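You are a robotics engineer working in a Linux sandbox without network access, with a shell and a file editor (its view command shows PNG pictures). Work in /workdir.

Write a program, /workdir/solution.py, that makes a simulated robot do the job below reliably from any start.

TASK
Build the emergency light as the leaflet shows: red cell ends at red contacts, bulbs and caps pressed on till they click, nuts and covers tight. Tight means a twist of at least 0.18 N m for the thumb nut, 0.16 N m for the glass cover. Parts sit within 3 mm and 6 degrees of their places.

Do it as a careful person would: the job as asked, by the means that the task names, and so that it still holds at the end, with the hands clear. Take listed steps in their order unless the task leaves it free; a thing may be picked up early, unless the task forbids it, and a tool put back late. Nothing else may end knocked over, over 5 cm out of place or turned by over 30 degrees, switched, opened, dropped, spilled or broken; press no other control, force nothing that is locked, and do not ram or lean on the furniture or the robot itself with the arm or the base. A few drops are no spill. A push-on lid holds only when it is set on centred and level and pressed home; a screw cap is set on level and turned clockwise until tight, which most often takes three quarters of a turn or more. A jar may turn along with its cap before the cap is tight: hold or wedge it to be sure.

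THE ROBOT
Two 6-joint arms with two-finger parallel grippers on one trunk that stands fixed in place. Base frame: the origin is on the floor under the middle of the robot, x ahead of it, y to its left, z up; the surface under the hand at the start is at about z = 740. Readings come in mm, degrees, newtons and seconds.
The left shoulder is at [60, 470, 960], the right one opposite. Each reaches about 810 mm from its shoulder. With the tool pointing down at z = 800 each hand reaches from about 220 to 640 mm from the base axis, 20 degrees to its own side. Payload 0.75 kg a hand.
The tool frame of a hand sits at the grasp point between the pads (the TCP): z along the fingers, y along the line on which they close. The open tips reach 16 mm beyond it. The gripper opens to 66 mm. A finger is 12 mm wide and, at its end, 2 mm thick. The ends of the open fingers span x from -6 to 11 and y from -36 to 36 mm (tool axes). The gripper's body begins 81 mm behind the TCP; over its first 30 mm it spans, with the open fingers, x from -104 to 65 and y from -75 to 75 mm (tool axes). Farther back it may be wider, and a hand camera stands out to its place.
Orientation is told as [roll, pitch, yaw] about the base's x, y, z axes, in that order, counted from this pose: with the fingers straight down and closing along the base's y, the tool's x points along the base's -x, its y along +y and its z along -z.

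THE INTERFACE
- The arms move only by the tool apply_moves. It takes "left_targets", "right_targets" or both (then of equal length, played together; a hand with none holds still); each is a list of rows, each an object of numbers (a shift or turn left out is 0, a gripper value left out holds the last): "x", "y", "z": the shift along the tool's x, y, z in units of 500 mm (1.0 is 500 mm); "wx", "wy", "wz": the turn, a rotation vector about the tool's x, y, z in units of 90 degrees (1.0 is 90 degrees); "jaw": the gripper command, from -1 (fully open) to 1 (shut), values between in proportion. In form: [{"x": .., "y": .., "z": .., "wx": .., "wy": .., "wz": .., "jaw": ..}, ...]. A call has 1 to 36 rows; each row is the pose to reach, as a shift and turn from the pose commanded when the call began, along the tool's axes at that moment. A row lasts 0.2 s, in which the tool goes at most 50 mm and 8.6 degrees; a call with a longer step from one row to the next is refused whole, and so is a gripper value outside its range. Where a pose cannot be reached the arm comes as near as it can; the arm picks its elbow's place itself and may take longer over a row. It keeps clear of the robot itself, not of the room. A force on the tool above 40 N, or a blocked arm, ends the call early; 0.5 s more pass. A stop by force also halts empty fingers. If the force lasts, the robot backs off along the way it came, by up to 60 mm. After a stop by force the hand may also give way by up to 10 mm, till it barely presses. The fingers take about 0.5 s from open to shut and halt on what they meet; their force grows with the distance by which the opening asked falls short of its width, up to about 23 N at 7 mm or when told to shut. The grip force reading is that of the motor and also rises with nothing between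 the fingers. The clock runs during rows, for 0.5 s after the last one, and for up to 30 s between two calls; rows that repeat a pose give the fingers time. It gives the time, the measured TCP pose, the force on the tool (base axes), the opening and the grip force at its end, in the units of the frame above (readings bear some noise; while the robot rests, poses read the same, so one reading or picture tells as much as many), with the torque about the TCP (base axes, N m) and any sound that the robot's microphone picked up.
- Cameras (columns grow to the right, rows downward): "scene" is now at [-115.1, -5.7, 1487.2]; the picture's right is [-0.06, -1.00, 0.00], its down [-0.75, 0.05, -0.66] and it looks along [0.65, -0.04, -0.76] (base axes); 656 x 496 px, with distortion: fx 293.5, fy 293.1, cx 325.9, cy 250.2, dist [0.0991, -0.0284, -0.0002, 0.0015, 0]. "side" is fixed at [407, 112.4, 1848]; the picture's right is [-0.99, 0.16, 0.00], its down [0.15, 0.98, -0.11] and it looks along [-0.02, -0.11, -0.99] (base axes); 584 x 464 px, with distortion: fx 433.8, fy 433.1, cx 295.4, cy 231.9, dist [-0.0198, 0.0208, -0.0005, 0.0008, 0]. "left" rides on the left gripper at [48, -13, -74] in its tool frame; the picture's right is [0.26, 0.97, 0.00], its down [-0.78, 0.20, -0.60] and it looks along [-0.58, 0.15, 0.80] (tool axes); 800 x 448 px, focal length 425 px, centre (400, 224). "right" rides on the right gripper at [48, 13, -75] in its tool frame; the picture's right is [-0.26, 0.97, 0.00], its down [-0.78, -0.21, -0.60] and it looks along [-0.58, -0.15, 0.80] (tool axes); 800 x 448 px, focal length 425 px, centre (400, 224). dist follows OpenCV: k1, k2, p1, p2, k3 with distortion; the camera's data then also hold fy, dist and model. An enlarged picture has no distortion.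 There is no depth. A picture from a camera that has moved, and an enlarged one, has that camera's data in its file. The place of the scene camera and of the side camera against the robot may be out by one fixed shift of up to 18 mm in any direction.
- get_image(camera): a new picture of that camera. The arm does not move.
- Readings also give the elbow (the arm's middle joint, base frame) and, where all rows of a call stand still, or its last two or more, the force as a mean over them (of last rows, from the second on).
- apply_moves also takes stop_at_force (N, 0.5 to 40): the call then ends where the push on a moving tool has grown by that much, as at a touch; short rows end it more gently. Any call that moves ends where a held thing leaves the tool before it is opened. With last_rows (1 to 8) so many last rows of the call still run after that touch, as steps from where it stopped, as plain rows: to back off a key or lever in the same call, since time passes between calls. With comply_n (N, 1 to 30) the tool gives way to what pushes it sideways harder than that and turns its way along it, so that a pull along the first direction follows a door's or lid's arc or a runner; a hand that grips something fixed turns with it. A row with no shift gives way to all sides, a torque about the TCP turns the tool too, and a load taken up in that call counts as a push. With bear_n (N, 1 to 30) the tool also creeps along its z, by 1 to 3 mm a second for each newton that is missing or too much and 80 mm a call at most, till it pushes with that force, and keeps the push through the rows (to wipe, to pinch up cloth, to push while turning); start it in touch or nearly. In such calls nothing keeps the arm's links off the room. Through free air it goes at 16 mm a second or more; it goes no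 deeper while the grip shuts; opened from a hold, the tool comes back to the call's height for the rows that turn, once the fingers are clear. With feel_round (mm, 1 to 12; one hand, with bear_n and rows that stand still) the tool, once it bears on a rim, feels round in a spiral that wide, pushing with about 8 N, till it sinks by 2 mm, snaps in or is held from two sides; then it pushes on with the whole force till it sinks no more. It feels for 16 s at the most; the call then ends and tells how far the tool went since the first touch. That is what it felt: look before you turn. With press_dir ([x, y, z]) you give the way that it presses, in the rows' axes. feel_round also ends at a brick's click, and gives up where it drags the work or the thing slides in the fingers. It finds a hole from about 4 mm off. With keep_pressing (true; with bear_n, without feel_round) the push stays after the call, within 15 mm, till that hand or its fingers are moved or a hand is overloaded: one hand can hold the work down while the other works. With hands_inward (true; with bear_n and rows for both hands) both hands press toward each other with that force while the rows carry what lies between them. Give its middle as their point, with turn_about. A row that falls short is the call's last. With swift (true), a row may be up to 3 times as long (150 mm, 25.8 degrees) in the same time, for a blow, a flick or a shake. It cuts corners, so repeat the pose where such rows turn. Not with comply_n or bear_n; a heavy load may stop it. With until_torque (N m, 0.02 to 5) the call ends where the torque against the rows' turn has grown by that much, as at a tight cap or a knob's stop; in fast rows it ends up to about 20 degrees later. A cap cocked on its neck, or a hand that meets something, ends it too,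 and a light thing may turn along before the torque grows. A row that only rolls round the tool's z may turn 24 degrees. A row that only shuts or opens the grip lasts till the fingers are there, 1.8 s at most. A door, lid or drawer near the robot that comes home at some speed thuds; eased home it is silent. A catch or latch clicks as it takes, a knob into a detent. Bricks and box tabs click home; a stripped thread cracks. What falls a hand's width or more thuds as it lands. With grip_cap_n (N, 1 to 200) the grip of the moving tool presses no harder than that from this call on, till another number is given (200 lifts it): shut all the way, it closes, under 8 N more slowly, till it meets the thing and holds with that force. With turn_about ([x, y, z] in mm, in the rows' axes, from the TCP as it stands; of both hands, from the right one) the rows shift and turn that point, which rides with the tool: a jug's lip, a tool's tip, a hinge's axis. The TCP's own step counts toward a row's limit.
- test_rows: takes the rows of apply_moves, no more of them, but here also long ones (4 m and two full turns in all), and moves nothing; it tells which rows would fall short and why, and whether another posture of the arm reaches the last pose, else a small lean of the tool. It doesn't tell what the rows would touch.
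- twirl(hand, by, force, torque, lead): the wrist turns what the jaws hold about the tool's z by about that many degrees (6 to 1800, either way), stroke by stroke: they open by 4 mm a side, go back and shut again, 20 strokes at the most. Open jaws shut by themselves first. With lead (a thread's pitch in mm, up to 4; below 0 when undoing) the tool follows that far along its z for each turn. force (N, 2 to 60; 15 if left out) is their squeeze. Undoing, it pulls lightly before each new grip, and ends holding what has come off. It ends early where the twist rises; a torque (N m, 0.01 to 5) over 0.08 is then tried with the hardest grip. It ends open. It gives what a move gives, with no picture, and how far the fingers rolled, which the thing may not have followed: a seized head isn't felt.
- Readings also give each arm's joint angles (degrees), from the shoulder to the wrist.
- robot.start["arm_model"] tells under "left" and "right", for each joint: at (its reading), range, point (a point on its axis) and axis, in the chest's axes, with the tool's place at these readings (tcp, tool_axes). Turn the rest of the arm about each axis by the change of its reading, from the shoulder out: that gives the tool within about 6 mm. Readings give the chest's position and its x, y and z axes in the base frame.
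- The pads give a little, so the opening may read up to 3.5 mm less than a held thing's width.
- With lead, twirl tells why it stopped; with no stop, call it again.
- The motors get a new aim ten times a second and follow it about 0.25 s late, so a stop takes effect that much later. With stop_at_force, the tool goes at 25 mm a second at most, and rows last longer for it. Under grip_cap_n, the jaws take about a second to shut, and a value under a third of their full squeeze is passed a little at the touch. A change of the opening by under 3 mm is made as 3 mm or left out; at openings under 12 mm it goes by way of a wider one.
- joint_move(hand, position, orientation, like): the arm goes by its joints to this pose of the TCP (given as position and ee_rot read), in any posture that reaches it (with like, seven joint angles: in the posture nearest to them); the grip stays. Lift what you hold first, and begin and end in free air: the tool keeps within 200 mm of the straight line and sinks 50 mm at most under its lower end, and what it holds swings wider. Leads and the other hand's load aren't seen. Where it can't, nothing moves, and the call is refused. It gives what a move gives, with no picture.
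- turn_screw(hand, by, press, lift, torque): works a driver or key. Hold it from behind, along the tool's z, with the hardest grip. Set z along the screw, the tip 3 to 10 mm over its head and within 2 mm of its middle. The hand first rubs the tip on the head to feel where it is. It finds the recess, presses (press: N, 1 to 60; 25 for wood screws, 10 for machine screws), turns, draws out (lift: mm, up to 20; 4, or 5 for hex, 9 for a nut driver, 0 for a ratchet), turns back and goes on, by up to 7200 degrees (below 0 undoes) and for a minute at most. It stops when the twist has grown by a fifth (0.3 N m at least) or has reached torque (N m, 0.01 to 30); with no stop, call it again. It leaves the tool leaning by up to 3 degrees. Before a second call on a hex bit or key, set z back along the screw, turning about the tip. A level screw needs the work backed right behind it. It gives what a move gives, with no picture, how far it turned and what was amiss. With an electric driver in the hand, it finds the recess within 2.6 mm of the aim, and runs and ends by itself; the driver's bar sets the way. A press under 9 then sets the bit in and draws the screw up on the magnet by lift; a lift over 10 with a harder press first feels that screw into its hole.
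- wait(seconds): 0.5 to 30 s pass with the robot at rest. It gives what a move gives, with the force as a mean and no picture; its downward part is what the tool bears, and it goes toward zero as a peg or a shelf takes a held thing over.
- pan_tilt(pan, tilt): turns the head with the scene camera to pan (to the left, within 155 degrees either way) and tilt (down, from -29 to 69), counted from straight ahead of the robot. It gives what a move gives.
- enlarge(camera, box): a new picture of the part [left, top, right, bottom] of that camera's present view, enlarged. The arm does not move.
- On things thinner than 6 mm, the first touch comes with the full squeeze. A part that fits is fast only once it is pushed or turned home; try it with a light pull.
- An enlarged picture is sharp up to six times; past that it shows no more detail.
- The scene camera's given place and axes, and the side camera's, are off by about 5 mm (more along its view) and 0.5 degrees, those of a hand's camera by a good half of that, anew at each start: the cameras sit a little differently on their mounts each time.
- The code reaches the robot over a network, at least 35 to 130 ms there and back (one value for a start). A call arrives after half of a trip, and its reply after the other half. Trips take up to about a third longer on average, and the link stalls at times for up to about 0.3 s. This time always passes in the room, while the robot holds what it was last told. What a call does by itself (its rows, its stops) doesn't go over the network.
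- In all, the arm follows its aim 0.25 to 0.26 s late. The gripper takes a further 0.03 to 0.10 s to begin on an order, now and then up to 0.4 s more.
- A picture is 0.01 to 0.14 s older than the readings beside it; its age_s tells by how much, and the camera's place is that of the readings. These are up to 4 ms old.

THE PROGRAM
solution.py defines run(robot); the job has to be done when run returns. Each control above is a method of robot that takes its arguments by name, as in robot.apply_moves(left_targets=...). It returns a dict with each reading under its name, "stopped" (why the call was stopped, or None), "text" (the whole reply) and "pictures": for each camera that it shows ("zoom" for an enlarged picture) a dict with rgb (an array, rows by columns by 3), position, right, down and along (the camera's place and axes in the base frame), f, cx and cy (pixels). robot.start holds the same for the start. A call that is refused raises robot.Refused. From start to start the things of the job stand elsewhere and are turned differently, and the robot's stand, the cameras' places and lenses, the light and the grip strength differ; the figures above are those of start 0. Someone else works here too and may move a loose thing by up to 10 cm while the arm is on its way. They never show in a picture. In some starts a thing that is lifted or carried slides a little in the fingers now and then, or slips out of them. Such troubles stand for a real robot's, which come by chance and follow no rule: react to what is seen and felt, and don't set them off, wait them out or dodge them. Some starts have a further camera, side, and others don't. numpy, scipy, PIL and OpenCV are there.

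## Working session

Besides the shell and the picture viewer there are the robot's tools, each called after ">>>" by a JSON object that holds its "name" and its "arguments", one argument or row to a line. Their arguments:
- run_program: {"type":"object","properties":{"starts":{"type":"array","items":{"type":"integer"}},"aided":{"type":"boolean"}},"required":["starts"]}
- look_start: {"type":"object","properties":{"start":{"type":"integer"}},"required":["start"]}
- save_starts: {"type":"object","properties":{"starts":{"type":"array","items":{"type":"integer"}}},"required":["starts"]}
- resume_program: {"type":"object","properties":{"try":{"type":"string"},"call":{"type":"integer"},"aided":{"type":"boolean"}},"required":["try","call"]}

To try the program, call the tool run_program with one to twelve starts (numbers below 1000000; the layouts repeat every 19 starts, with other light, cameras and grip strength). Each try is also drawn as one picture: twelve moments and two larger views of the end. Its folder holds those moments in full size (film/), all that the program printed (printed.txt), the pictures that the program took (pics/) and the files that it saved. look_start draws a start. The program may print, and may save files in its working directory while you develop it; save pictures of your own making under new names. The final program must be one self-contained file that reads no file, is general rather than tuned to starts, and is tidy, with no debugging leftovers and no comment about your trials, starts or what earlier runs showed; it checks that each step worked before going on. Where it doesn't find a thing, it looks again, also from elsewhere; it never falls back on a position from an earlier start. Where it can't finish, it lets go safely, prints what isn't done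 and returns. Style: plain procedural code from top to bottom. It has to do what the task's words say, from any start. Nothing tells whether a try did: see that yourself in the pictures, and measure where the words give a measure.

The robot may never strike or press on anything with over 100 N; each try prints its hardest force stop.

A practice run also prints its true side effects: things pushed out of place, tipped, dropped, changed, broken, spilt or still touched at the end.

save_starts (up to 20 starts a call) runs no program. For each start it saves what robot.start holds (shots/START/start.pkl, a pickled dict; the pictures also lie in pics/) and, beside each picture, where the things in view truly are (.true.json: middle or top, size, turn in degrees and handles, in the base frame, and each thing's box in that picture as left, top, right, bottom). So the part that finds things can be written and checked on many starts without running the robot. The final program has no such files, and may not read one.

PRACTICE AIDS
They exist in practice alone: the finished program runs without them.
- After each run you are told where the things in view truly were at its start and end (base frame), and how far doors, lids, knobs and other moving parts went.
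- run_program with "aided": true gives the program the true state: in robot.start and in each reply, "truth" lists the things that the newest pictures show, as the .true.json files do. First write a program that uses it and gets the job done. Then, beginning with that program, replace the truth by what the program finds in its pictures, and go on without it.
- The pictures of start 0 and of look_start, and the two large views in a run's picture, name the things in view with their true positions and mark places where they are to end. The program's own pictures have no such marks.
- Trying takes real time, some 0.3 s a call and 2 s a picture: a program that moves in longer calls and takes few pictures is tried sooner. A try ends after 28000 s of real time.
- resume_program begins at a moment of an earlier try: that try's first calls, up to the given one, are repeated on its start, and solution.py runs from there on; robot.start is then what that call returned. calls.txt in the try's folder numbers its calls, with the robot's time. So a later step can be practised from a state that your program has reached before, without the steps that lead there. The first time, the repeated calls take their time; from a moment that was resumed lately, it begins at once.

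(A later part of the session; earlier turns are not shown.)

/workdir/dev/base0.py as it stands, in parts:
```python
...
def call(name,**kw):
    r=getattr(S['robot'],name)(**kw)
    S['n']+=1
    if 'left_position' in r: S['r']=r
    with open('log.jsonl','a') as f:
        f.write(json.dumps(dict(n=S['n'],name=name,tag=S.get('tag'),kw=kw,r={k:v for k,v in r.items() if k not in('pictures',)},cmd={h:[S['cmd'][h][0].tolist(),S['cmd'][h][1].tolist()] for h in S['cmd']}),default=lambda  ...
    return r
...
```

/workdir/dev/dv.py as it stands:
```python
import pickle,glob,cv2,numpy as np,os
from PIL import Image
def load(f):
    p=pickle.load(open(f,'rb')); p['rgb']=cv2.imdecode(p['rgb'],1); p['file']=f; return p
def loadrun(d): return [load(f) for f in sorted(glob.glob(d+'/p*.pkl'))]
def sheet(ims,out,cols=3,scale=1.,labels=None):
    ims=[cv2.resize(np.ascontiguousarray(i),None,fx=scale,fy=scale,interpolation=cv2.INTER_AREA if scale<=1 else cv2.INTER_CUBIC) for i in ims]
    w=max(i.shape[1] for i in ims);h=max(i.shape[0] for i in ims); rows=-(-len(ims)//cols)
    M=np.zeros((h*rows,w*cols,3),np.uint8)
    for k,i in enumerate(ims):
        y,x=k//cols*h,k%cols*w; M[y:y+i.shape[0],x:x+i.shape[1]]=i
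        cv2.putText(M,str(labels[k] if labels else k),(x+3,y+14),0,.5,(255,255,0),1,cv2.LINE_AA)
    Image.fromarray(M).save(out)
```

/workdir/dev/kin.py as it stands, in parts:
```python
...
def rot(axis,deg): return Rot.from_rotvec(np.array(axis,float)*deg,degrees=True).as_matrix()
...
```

View /workdir/v/a.png

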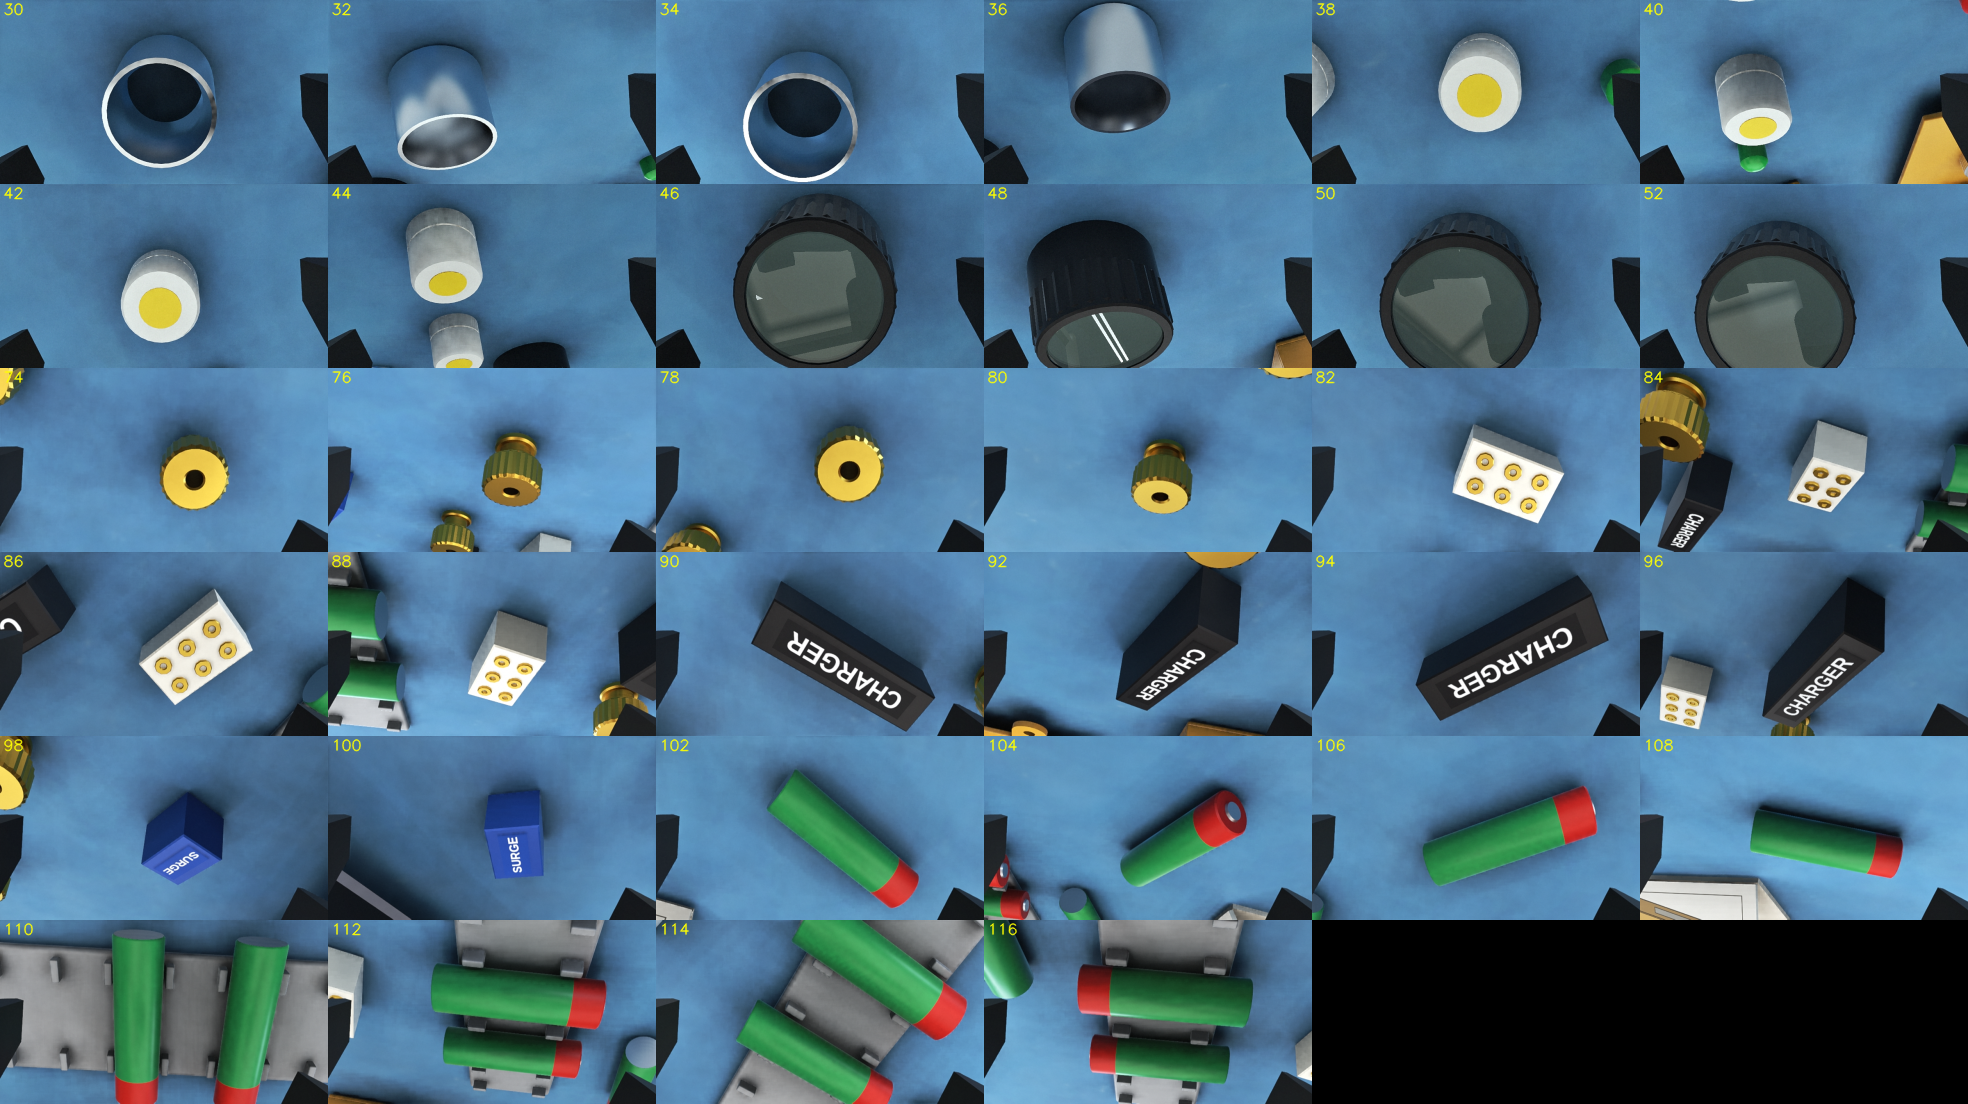

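```bash
cd /workdir; python3 - <<'EOF'
exec(open('dev/dv.py').read())
P=loadrun('runs/006_start5')
k=[3,4,8,10,14,18,22,24]
sheet([P[i]['rgb'] for i in k],'v/a.png',2,1,k)
EOF
```

```text
(no output)
```

View /workdir/v/a.png

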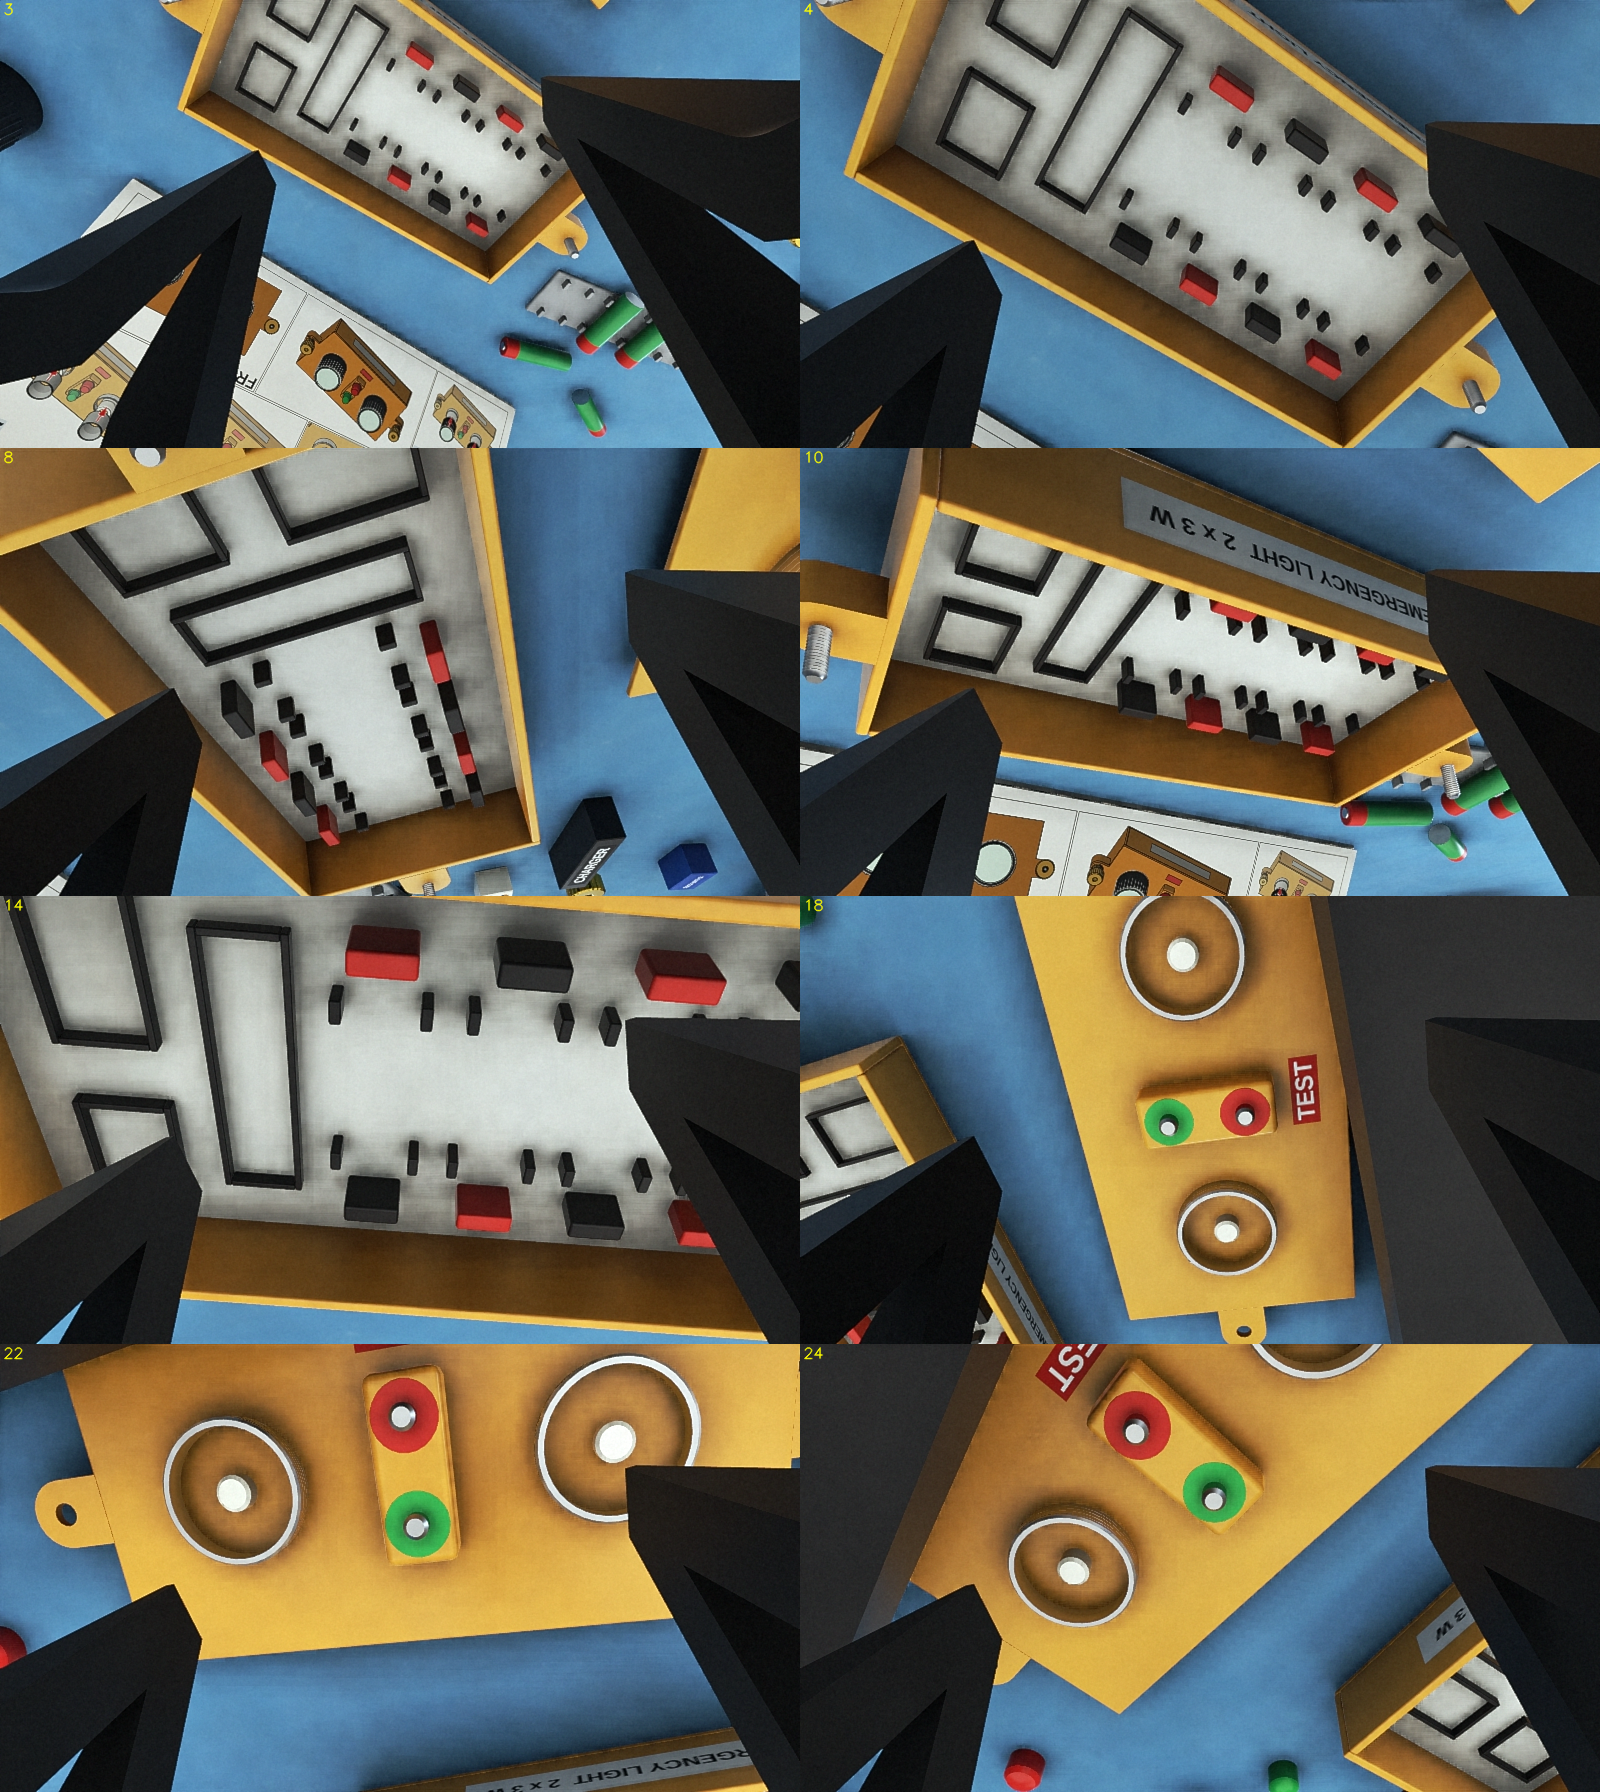

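```bash
cd /workdir; python3 - <<'EOF'
exec(open('dev/dv.py').read())
P=loadrun('runs/006_start5')
def ortho(p,z,x0,x1,y0,y1,s=4):
    X,Y=np.meshgrid(np.arange(x0,x1,1/s),np.arange(y1,y0,-1/s))
    W=np.stack([416+Y,4-X,np.full_like(X,z)],-1)-p['position']
    d=W@p['along']; u=p['cx']+p['f']*(W@p['right'])/d; v=p['cy']+p['f']*(W@p['down'])/d
    im=cv2.remap(p['rgb'],u.astype('f4'),v.astype('f4'),cv2.INTER_CUBIC)
    for x in range(x0,x1,20): cv2.line(im,(int((x-x0)*s),0),(int((x-x0)*s),8),(255,255,0)); cv2.putText(im,str(x),(int((x-x0)*s),20),0,.35,(255,255,0))
    for y in range(y0,y1,20): cv2.line(im,(0,int((y1-y)*s)),(8,int((y1-y)*s)),(255,255,0)); cv2.putText(im,str(y),(10,int((y1-y)*s)),0,.35,(255,255,0))
    return im
sheet([ortho(P[1],745,-160,160,-80,140,4),ortho(P[2],755,-120,220,-260,-100,4)],'v/a.png',1)
EOF
```

```text
(no output)
```

View /workdir/v/a.png

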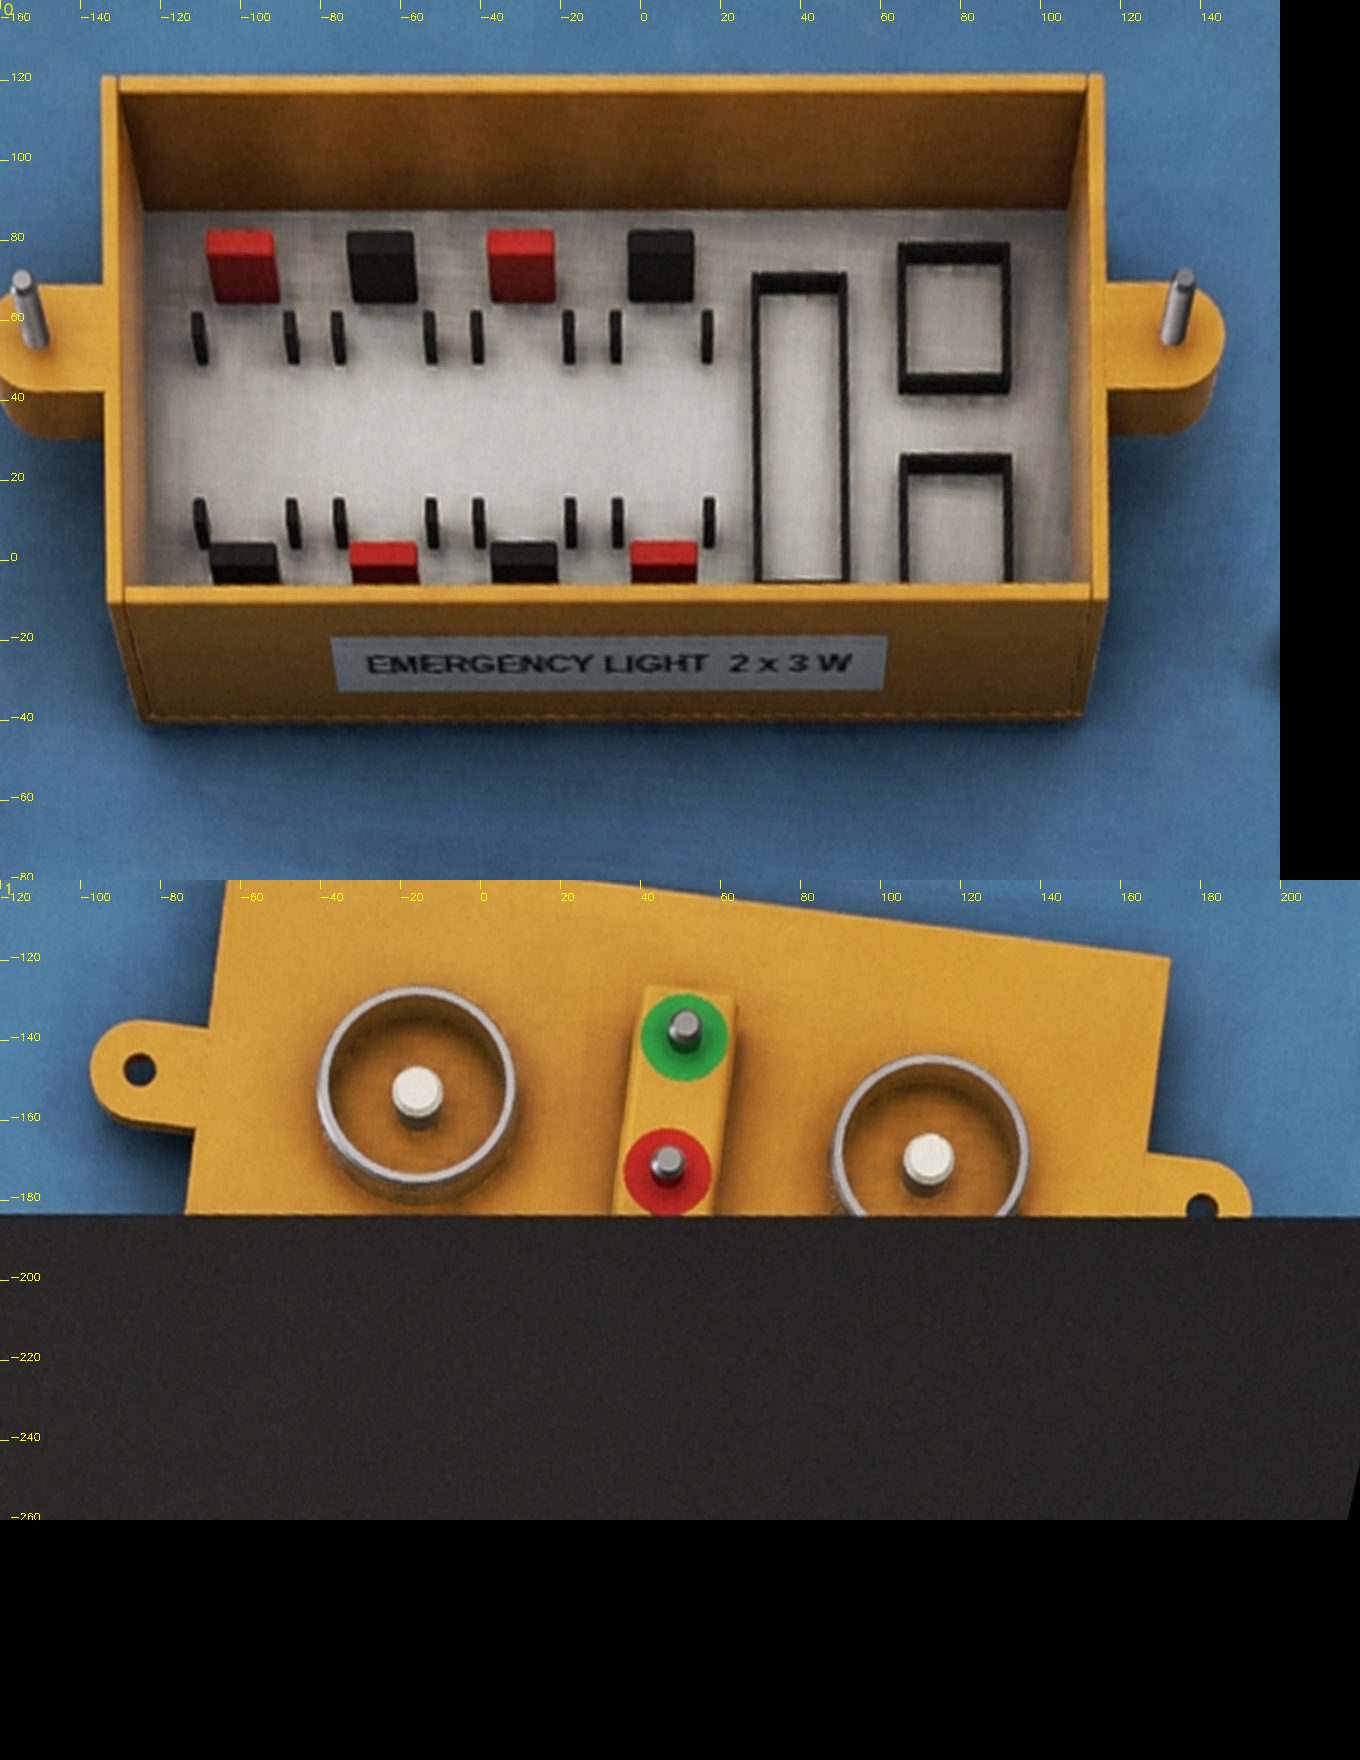

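```bash
cd /workdir; cat > dev/vis.py <<'EOF'
# Materials, with their usual colours on a face that looks up and on one that looks sideways.
TABLE, ORANGE, FLOOR, BLACK, RED, GREEN, BLUE, STEEL, BRASS, WHITE, YELLOW, GLASS, MIRROR, HIDDEN = range(14)
COLOURS = np.array([
    [(75, 130, 175), (60, 105, 145)], [(225, 165, 55), (150, 98, 30)], [(175, 175, 172), (120, 120, 118)],
    [(42, 42, 42), (24, 24, 26)], [(205, 48, 42), (150, 32, 28)], [(50, 160, 65), (35, 115, 45)],
    [(48, 72, 175), (22, 38, 105)], [(200, 200, 205), (120, 115, 110)], [(225, 185, 70), (105, 95, 30)],
    [(215, 215, 210), (150, 152, 152)], [(215, 195, 50), (150, 135, 35)], [(75, 88, 85), (60, 70, 68)],
    [(215, 215, 220), (55, 85, 115)], [(30, 30, 30), (30, 30, 30)]], np.float32)


def box(material, x, y, z0, z1, half_x, half_y):
    return (0, x, y, z0, z1, half_x, half_y, material)


def tube(material, x, y, z0, z1, outer, inner=0.0):
    return (1, x, y, z0, z1, outer, inner, material)


def frame(R=np.eye(3), p=(0, 0, 0)):
    T = np.eye(4)
    T[:3, :3], T[:3, 3] = R, p
    return T


def inverse(T):
    return frame(T[:3, :3].T, -T[:3, :3].T @ T[:3, 3])


def carry(T, points):
    return np.asarray(points, float) @ T[:3, :3].T + T[:3, 3]


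def features(rgb):
    """Brightness and two hues, such that exposure shifts only the first."""
    c = np.log(np.asarray(rgb, np.float32) + 14)
    return np.stack([c.mean(-1) * 0.8, c[..., 0] - c[..., 1], c[..., 1] - c[..., 2]], -1)


TINTS = features(COLOURS)


def project(view, points):
    local = carry(inverse(view['T']), points)
    return local[..., :2] / np.maximum(local[..., 2:], 1.0) * view['f'] + view['c']


def rays(view, pixels):
    flat = (np.asarray(pixels, float) - view['c']) / view['f']
    return np.concatenate([flat, np.ones(flat.shape[:-1] + (1,))], -1) @ view['T'][:3, :3].T


def cast(view, things, pixels):
    """What the given pixels show of things = [(solids, pose)]: depth, material, side face or not, thing."""
    D0 = rays(view, pixels)
    depth = np.full(len(D0), np.inf)
    material, side, owner = np.full(len(D0), TABLE), np.zeros(len(D0), int), np.full(len(D0), -1)
    for number, (solids, T) in enumerate(things):
        eye, D = carry(inverse(T), view['T'][:3, 3]), D0 @ T[:3, :3] + 1e-12
        flat = D[:, 0] ** 2 + D[:, 1] ** 2
        for is_round, x, y, z0, z1, a, b, stuff in solids:
            ox, oy = eye[0] - x, eye[1] - y
            ta, tb = (z0 - eye[2]) / D[:, 2], (z1 - eye[2]) / D[:, 2]
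            cap_in, cap_out = np.minimum(ta, tb), np.maximum(ta, tb)
            if is_round:
                mid = -(ox * D[:, 0] + oy * D[:, 1]) / flat
                miss = ox * ox + oy * oy - mid * mid * flat
                half = np.sqrt(np.maximum(a * a - miss, 0) / flat)
                wall_in, wall_out = mid - half, mid + half
            else:
                cx, cy = -ox / D[:, 0], -oy / D[:, 1]
                hx, hy = a / np.abs(D[:, 0]), b / np.abs(D[:, 1])
                wall_in, wall_out = np.maximum(cx - hx, cy - hy), np.minimum(cx + hx, cy + hy)
            t, out = np.maximum(cap_in, wall_in), np.minimum(cap_out, wall_out)
            if is_round and b > 0:
                half = np.sqrt(np.maximum(b * b - miss, 0) / flat)
                t = np.where(np.abs(t - mid) < half, mid + half, t)
            hit = (t < out) & (t > 0) & (t < depth)
            depth[hit], material[hit], owner[hit] = t[hit], int(stuff), number
            side[hit] = t[hit] > cap_in[hit]
    for hull in view['blind']:
        edge = np.roll(hull, -1, 0) - hull
        offset = pixels[:, None, :] - hull
        inside = (edge[:, 0] * offset[..., 1] - edge[:, 1] * offset[..., 0] > -view['margin'] * np.linalg.norm(edge, axis=1)).all(1)
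        material[inside] = HIDDEN
    height, width = view['tint'].shape[:2]
    material[(pixels < 2).any(1) | (pixels[:, 0] > width - 3) | (pixels[:, 1] > height - 3)] = HIDDEN
    return depth, material, side, owner


def outline(solids, eye, step):
    """Points on the edges and round silhouettes of the solids, with their tangents."""
    points, tangents, recipe = [], [], []
    def line(a, b, k):
        a, b = np.array(a, float), np.array(b, float)
        n = int(np.linalg.norm(b - a) / step + 0.6)
        if n:
            points.append(a + np.outer((np.arange(n) + 0.5) / n, b - a))
            tangents.append(np.tile((b - a) / np.linalg.norm(b - a), (n, 1)))
            recipe.append(np.full(n, k))
    for k, (is_round, x, y, z0, z1, a, b, _) in enumerate(solids):
        levels = (z0, z1) if z1 - z0 > 0.3 else (z1,)
        if is_round:
            for radius in (a, b) if b > 0 else (a,):
                n = max(10, int(6.3 * radius / step))
                c, s = np.cos(np.arange(n) * 2 * np.pi / n), np.sin(np.arange(n) * 2 * np.pi / n)
                for z in levels:
                    points.append(np.c_[x + radius * c, y + radius * s, np.full(n, z)])
                    tangents.append(np.c_[-s, c, np.zeros(n)])
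                    recipe.append(np.full(n, k))
            away = np.hypot(eye[0] - x, eye[1] - y)
            for sign in (-1, 1) if away > a else ():
                angle = np.arctan2(eye[1] - y, eye[0] - x) + sign * np.arccos(a / away)
                px, py = x + a * np.cos(angle), y + a * np.sin(angle)
                line((px, py, z0), (px, py, z1), k)
        else:
            corners = [(x - a, y - b), (x + a, y - b), (x + a, y + b), (x - a, y + b)]
            for first, second in zip(corners, corners[1:] + corners[:1]):
                line(first + (z0,), first + (z1,), k)
                for z in levels:
                    line(first + (z,), second + (z,), k)
    return np.concatenate(points), np.concatenate(tangents), np.concatenate(recipe)


def visible_edges(view, solids, T, others, spacing=6.0):
    """The edge points of a thing that the view shows, their normals in the picture and the colours on their two sides."""
    eye = carry(inverse(T), view['T'][:3, 3])
    points, tangents, recipe = outline(solids, eye, spacing * np.linalg.norm(eye) / view['f'])
    pixels = project(view, carry(T, points))
    keep = ((pixels > 0) & (pixels < view['tint'].shape[1::-1])).all(1)
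    points, tangents, pixels, recipe = points[keep], tangents[keep], pixels[keep], recipe[keep]
    along = project(view, carry(T, points + 0.1 * tangents)) - pixels
    normals = along[:, ::-1] * (1, -1) / (np.linalg.norm(along, axis=1)[:, None] + 1e-9)
    probes = np.concatenate([pixels + d * normals for d in (-0.15, 0.15, -2.0, 2.0)])
    depth, material, side, _ = (a.reshape(4, -1) for a in cast(view, [(solids, T)] + list(others), probes))
    own = carry(inverse(view['T']), carry(T, points))[:, 2]
    keep = (np.abs(depth[:2] - own).min(0) < 1.0) & (depth[:2].min(0) > own - 1.0) & (material != HIDDEN).all(0)
    keep &= (material[0] != material[1]) & (material[:2] == material[2:]).all(0)
    keep &= np.linalg.norm(along, axis=1) > 0.03 * view['f'] / own
    return points[keep], normals[keep], TINTS[material[2], side[2]][keep], TINTS[material[3], side[3]][keep], recipe[keep]


def sample(image, pixels):
    return cv2.remap(image, pixels.astype(np.float32), None, cv2.INTER_LINEAR, borderMode=cv2.BORDER_REPLICATE)


def edge_strength(before, after, tint_a, tint_b):
    """From 0 to 1: how much the colours on two sides of a place look like the edge between two tints."""
    wanted, step = tint_b - tint_a, after - before
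    size = np.linalg.norm(wanted, axis=-1) + 0.05
    rise = (step * wanted).sum(-1) / size
    cosine = rise / (np.linalg.norm(step, axis=-1) + 0.03)
    stray = (((before - tint_a) * (0.5, 1, 1)) ** 2 + ((after - tint_b) * (0.5, 1, 1)) ** 2).sum(-1)
    return np.tanh(np.maximum(rise, 0) / size * 1.6) * cosine ** 2 * np.exp(-stray * 0.9), rise


def find_edges(view, pixels, normals, tint_a, tint_b, reach):
    """Looks across each expected edge for the real one; gives its offset in pixels and its strength."""
    offsets = np.arange(-reach - 3, reach + 3.1, 0.5)
    strip = sample(view['tint'], pixels[:, None] + normals[:, None] * offsets[:, None])
    strength, _ = edge_strength(strip[:, :-8], strip[:, 8:], tint_a[:, None], tint_b[:, None])
    slope = ((strip[:, 6:-2] - strip[:, 2:-6]) * (tint_b - tint_a)[:, None]).sum(-1)
    offsets = offsets[4:-4]
    peak = (slope[:, 1:-1] >= slope[:, :-2]) & (slope[:, 1:-1] > slope[:, 2:])
    score = peak * strength[:, 1:-1] * np.exp(-0.5 * (offsets[1:-1] / (1.3 * reach)) ** 2)
    row, best = np.arange(len(pixels)), score.argmax(1) + 1
    low, top, high = slope[row, best - 1], slope[row, best], slope[row, best + 1]
    shift = np.clip(0.5 * (high - low) / np.maximum(2 * top - low - high, 1e-6), -0.5, 0.5)
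    return offsets[best] + 0.5 * shift, strength[row, best] * peak[row, best - 1]


def nudged(T, change):
    """A pose shifted (mm) and turned (degrees) along and about the base's axes."""
    return frame(Rot.from_rotvec(change[3:], degrees=True).as_matrix() @ T[:3, :3], T[:3, 3] + change[:3])


def shift_search(view, solids, T, others, reach):
    """Slides the expected edges over the picture, up to reach pixels, and gives the pose where they match best."""
    points, normals, tint_a, tint_b, _ = visible_edges(view, solids, T, others, 5.0)
    if len(points) < 8:
        return T
    pick = np.linspace(0, len(points) - 1, min(len(points), 260)).astype(int)
    pixels, normals = project(view, carry(T, points[pick])), normals[pick]
    stride = max(2.0, reach / 18)
    line = np.arange(-reach, reach + 0.1, stride)
    shifts = np.stack(np.meshgrid(line, line), -1).reshape(-1, 1, 2)
    soft = cv2.GaussianBlur(view['tint'], (0, 0), stride / 3)
    gap = normals * (1.5 + 0.6 * stride)
    score = edge_strength(sample(soft, pixels - gap + shifts), sample(soft, pixels + gap + shifts), tint_a[pick], tint_b[pick])[0].mean(1)
    middle = pixels.mean(0)
    old, new = rays(view, [middle, middle + shifts[score.argmax(), 0]])
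    swing = frame(Rot.align_vectors([new], [old])[0].as_matrix())
    return frame(p=view['T'][:3, 3]) @ swing @ frame(p=-view['T'][:3, 3]) @ T


def fit(views, solids, T, others=(), spread=(20, 20, 20, 5, 5, 5), reaches=(12, 6, 3), prior=None):
    """Moves a thing's pose till its edges lie on those in the views; gives the pose and the share of edges found."""
    prior, spread, quality = T if prior is None else prior, np.array(spread, float), 0.0
    for reach in reaches:
        found = []
        for view in views:
            points, normals, tint_a, tint_b, _ = visible_edges(view, solids, T, others)
            if len(points):
                pixels = project(view, carry(T, points))
                offset, strength = find_edges(view, pixels, normals, tint_a, tint_b, reach)
                found.append((view, points, normals, (pixels * normals).sum(1) + offset, strength))
        if sum(len(f[1]) for f in found) < 12:
            return T, 0.0
        strength = np.concatenate([f[4] for f in found])
        def misfit(pose):
            return np.concatenate([(project(v, carry(pose, p)) * n).sum(1) - at for v, p, n, at, _ in found])
        for scale in np.geomspace(reach * 0.6, max(0.7, reach * 0.15), 6):
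            miss = misfit(T)
            J = np.stack([(misfit(nudged(T, 0.01 * e)) - miss) / 0.01 for e in np.eye(6)], 1)
            weight = strength / (1 + (miss / scale) ** 2) ** 2 / (3 * scale) ** 2
            gone = np.r_[T[:3, 3] - prior[:3, 3], Rot.from_matrix(T[:3, :3] @ prior[:3, :3].T).as_rotvec(degrees=True)]
            T = nudged(T, -np.linalg.solve(J.T * weight @ J + np.diag(spread ** -2), J.T * weight @ miss + gone / spread ** 2))
        quality = float(np.mean((np.abs(misfit(T)) < 1.5) & (strength > 0.15)))
    return T, quality
EOF
cat > dev/models0.py <<'EOF'
HP=dict(L=115,W=60,H=44,t=3,fl=4,earx=130,earr=12,ear1=41,ear0=29,studr=3,stud1=60,c0=-88,cp=34,cy=35.5,ca=8,cb=2,ch=12,gx=11,gy=22,ga=1,gb=3,gh=8,
 px=47,py=0,pa=10,pb=36,sx=85,sy=26,sa=12,sb=15,tx=85,ty=-23,ta=12,tb=19,pt=2,ph=5)
def housing(P):
    globals().update({'_'+k:v for k,v in P.items()})
    s=[box(FLOOR,0,0,0.5,_fl,_L-_t+.1,_W-_t+.1)]
    for g in(-1,1):
        s+=[box(ORANGE,0,g*(_W-_t/2),0,_H,_L,_t/2),box(ORANGE,g*(_L-_t/2),0,0,_H,_t/2,_W),
            box(ORANGE,g*(_L+_earx)/2,0,_ear0,_ear1,(_earx-_L)/2,_earr),tube(ORANGE,g*_earx,0,_ear0,_ear1,_earr),tube(STEEL,g*_earx,0,_ear1,_stud1,_studr)]
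        for i in range(4):
            x=_c0+_cp*i
            s+=[box(RED if (g>0)==(i%2==0) else BLACK,x,g*_cy,_fl,_fl+_ch,_ca,_cb)]+[box(BLACK,x+e*_gx,g*_gy,_fl,_fl+_gh,_ga,_gb) for e in(-1,1)]
        for x,y,a,b in((_px,_py,_pa,_pb),(_sx,_sy,_sa,_sb),(_tx,_ty,_ta,_tb)):
            s+=[box(BLACK,x+g*(a+_pt/2),y,_fl,_fl+_ph,_pt/2,b+_pt),box(BLACK,x,y+g*(b+_pt/2),_fl,_fl+_ph,a+_pt,_pt/2)]
    return np.array(s)
PP=dict(L=115,W=60,T=3,earx=130,earr=12,hole=4,rx=62,ry=0,ro=24,ri=22,rh=15,pr=6,pz=13,ba=11,bb=28,by=0,bh=18,dy=16,dr=10,kr=3.5,kh=26,lx=0,ly=-42,la=15,lb=6)
def plate(P):
    globals().update({'_'+k:v for k,v in P.items()})
    s=[box(ORANGE,0,0,0,_T,_L,_W),box(ORANGE,0,_by,_T,_bh,_ba,_bb),box(RED,_lx,_ly,_T,_T+.1,_la,_lb)]
    for g in(-1,1):
        s+=[box(ORANGE,g*(_L+_earx-_hole)/2,0,0,_T,(_earx-_hole-_L)/2,_earr),tube(ORANGE,g*_earx,0,0,_T,_earr,_hole),
            tube(ORANGE,g*_rx,_ry,_T,_rh-.1,_ro,_ri),tube(STEEL,g*_rx,_ry,_rh-.1,_rh,_ro,_ri),tube(WHITE,g*_rx,_ry,_T,_pz,_pr),
            tube(GREEN if g>0 else RED,0,_by+g*_dy,_bh,_bh+.1,_dr),tube(STEEL,0,_by+g*_dy,_bh,_kh,_kr)]
        s+=[box(ORANGE,g*(_earx-_hole/2),e*(_earr+_hole)/2,0,_T,_hole/2,(_earr-_hole)/2) for e in(-1,1)]
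    return np.array(s)
EOF
cat >> dev/dv.py <<'EOF'
def mkview(p):
    T=frame(np.c_[p['right'],p['down'],p['along']],p['position'])
    T[:3,:3]=Rot.from_matrix(T[:3,:3]).as_matrix()
    return dict(T=T,f=p['f'],c=np.array([p['cx'],p['cy']])-.5,tint=features(p['rgb']),rgb=p['rgb'],blind=[],margin=4)
def overlay(v,things,others=(),s=1,im=None):
    if im is None: im=cv2.resize(v['rgb'],None,fx=s,fy=s,interpolation=cv2.INTER_CUBIC)
    for k,(solids,T) in enumerate(things):
        pts,n,a,b,*_=visible_edges(v,solids,T,list(others)+things[:k]+things[k+1:],4.0)
        if not len(pts): continue
        u=project(v,carry(T,pts)); o,st=find_edges(v,u,n,a,b,3)
        for q,oo,ss in zip(u,o,st):
            cv2.circle(im,tuple(int(x) for x in ((q+.5)*s-.5)*16),14,(0,255,0) if abs(oo)<1.5 and ss>.15 else (255,0,255),-1,cv2.LINE_AA,4)
    for h in v['blind']: cv2.polylines(im,[(h*s).astype(np.int32)],True,(255,255,0))
    return im
EOF
cat > dev/all0.py <<'EOF'
for _f in ('base0','kin','vis','models0','dv'): exec(open(f'/workdir/dev/{_f}.py').read())
EOF
cat > /tmp/t.py <<'EOF'
exec(open('dev/all0.py').read())
P=loadrun('runs/006_start5')
TH=frame(rot([0,0,1],-90),[416,4,740]); TP=frame(rot([0,0,1],-97),[234,-50,752])
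ims=[];out={}
for i,p in enumerate(P):
    if p['tag'] not in('housing','plate') and i not in(1,2): continue
    v=mkview(p)
    if p['cam']!='scene':
        F={'right':[[(0,448),(0,290),(260,148),(277,182),(225,448)],[(540,75),(800,75),(800,448),(745,448),(540,120)]],'left':[[(0,150),(282,112),(282,152),(140,448),(0,448)],[(538,175),(800,330),(800,448),(580,448),(520,210)]]}[p['cam']]
        v['blind']=[cv2.convexHull((((np.array(h)-(400,224))*v['f']/425.4)+v['c']).astype('f4'))[:,0].astype(float) for h in F]; v['margin']=12*v['f']/425
    m,T=(housing(HP),TH) if p['tag']=='housing' or i==1 else (plate(PP),TP)
    t=time.time()
    if p['f']>500 and p['cam']!='scene': T=Tl
    else: T=shift_search(v,m,T,[],70)
    T,q=fit([v],m,T,reaches=(16,12,8,6,4)); Tl=T
    print(i,p['tag'],'%.2f'%q,end='; ')
    out[i]=(v['blind'],v['margin'],T,q)
    if i in(1,4,14,22): ims.append(overlay(v,[(m,T)]))
pickle.dump(out,open('/tmp/fits.pkl','wb')); print(time.time()-t)
sheet(ims,'v/a.png',2)
EOF
python3 /tmp/t.py
```

```text
1 scene 0.55; 2 scene 0.48; 3 housing 0.67; 4 housing 0.55; 5 housing 0.69; 6 housing 0.57; 7 housing 0.56; 8 housing 0.54; 9 housing 0.51; 10 housing 0.44; 11 housing 0.69; 12 housing 0.61; 13 housing 0.54; 14 housing 0.42; 15 housing 0.54; 16 housing 0.42; 17 plate 0.72; 18 plate 0.59; 19 plate 0.61; 20 plate 0.47; 21 plate 0.69; 22 plate 0.56; 23 plate 0.64; 24 plate 0.58; 25 plate 0.66; 26 plate 0.56; 27 plate 0.68; 28 plate 0.60; 53 housing 0.62; 54 housing 0.52; 55 housing 0.62; 56 housing 0.51; 57 housing 0.50; 58 housing 0.39; 59 housing 0.42; 60 housing 0.32; 61 housing 0.58; 62 housing 0.50; 63 housing 0.58; 64 housing 0.44; 65 housing 0.53; 66 housing 0.41; 67 plate 0.64; 68 plate 0.59; 69 plate 0.59; 70 plate 0.53; 71 plate 0.66; 72 plate 0.57; 0.05884814262390137
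```

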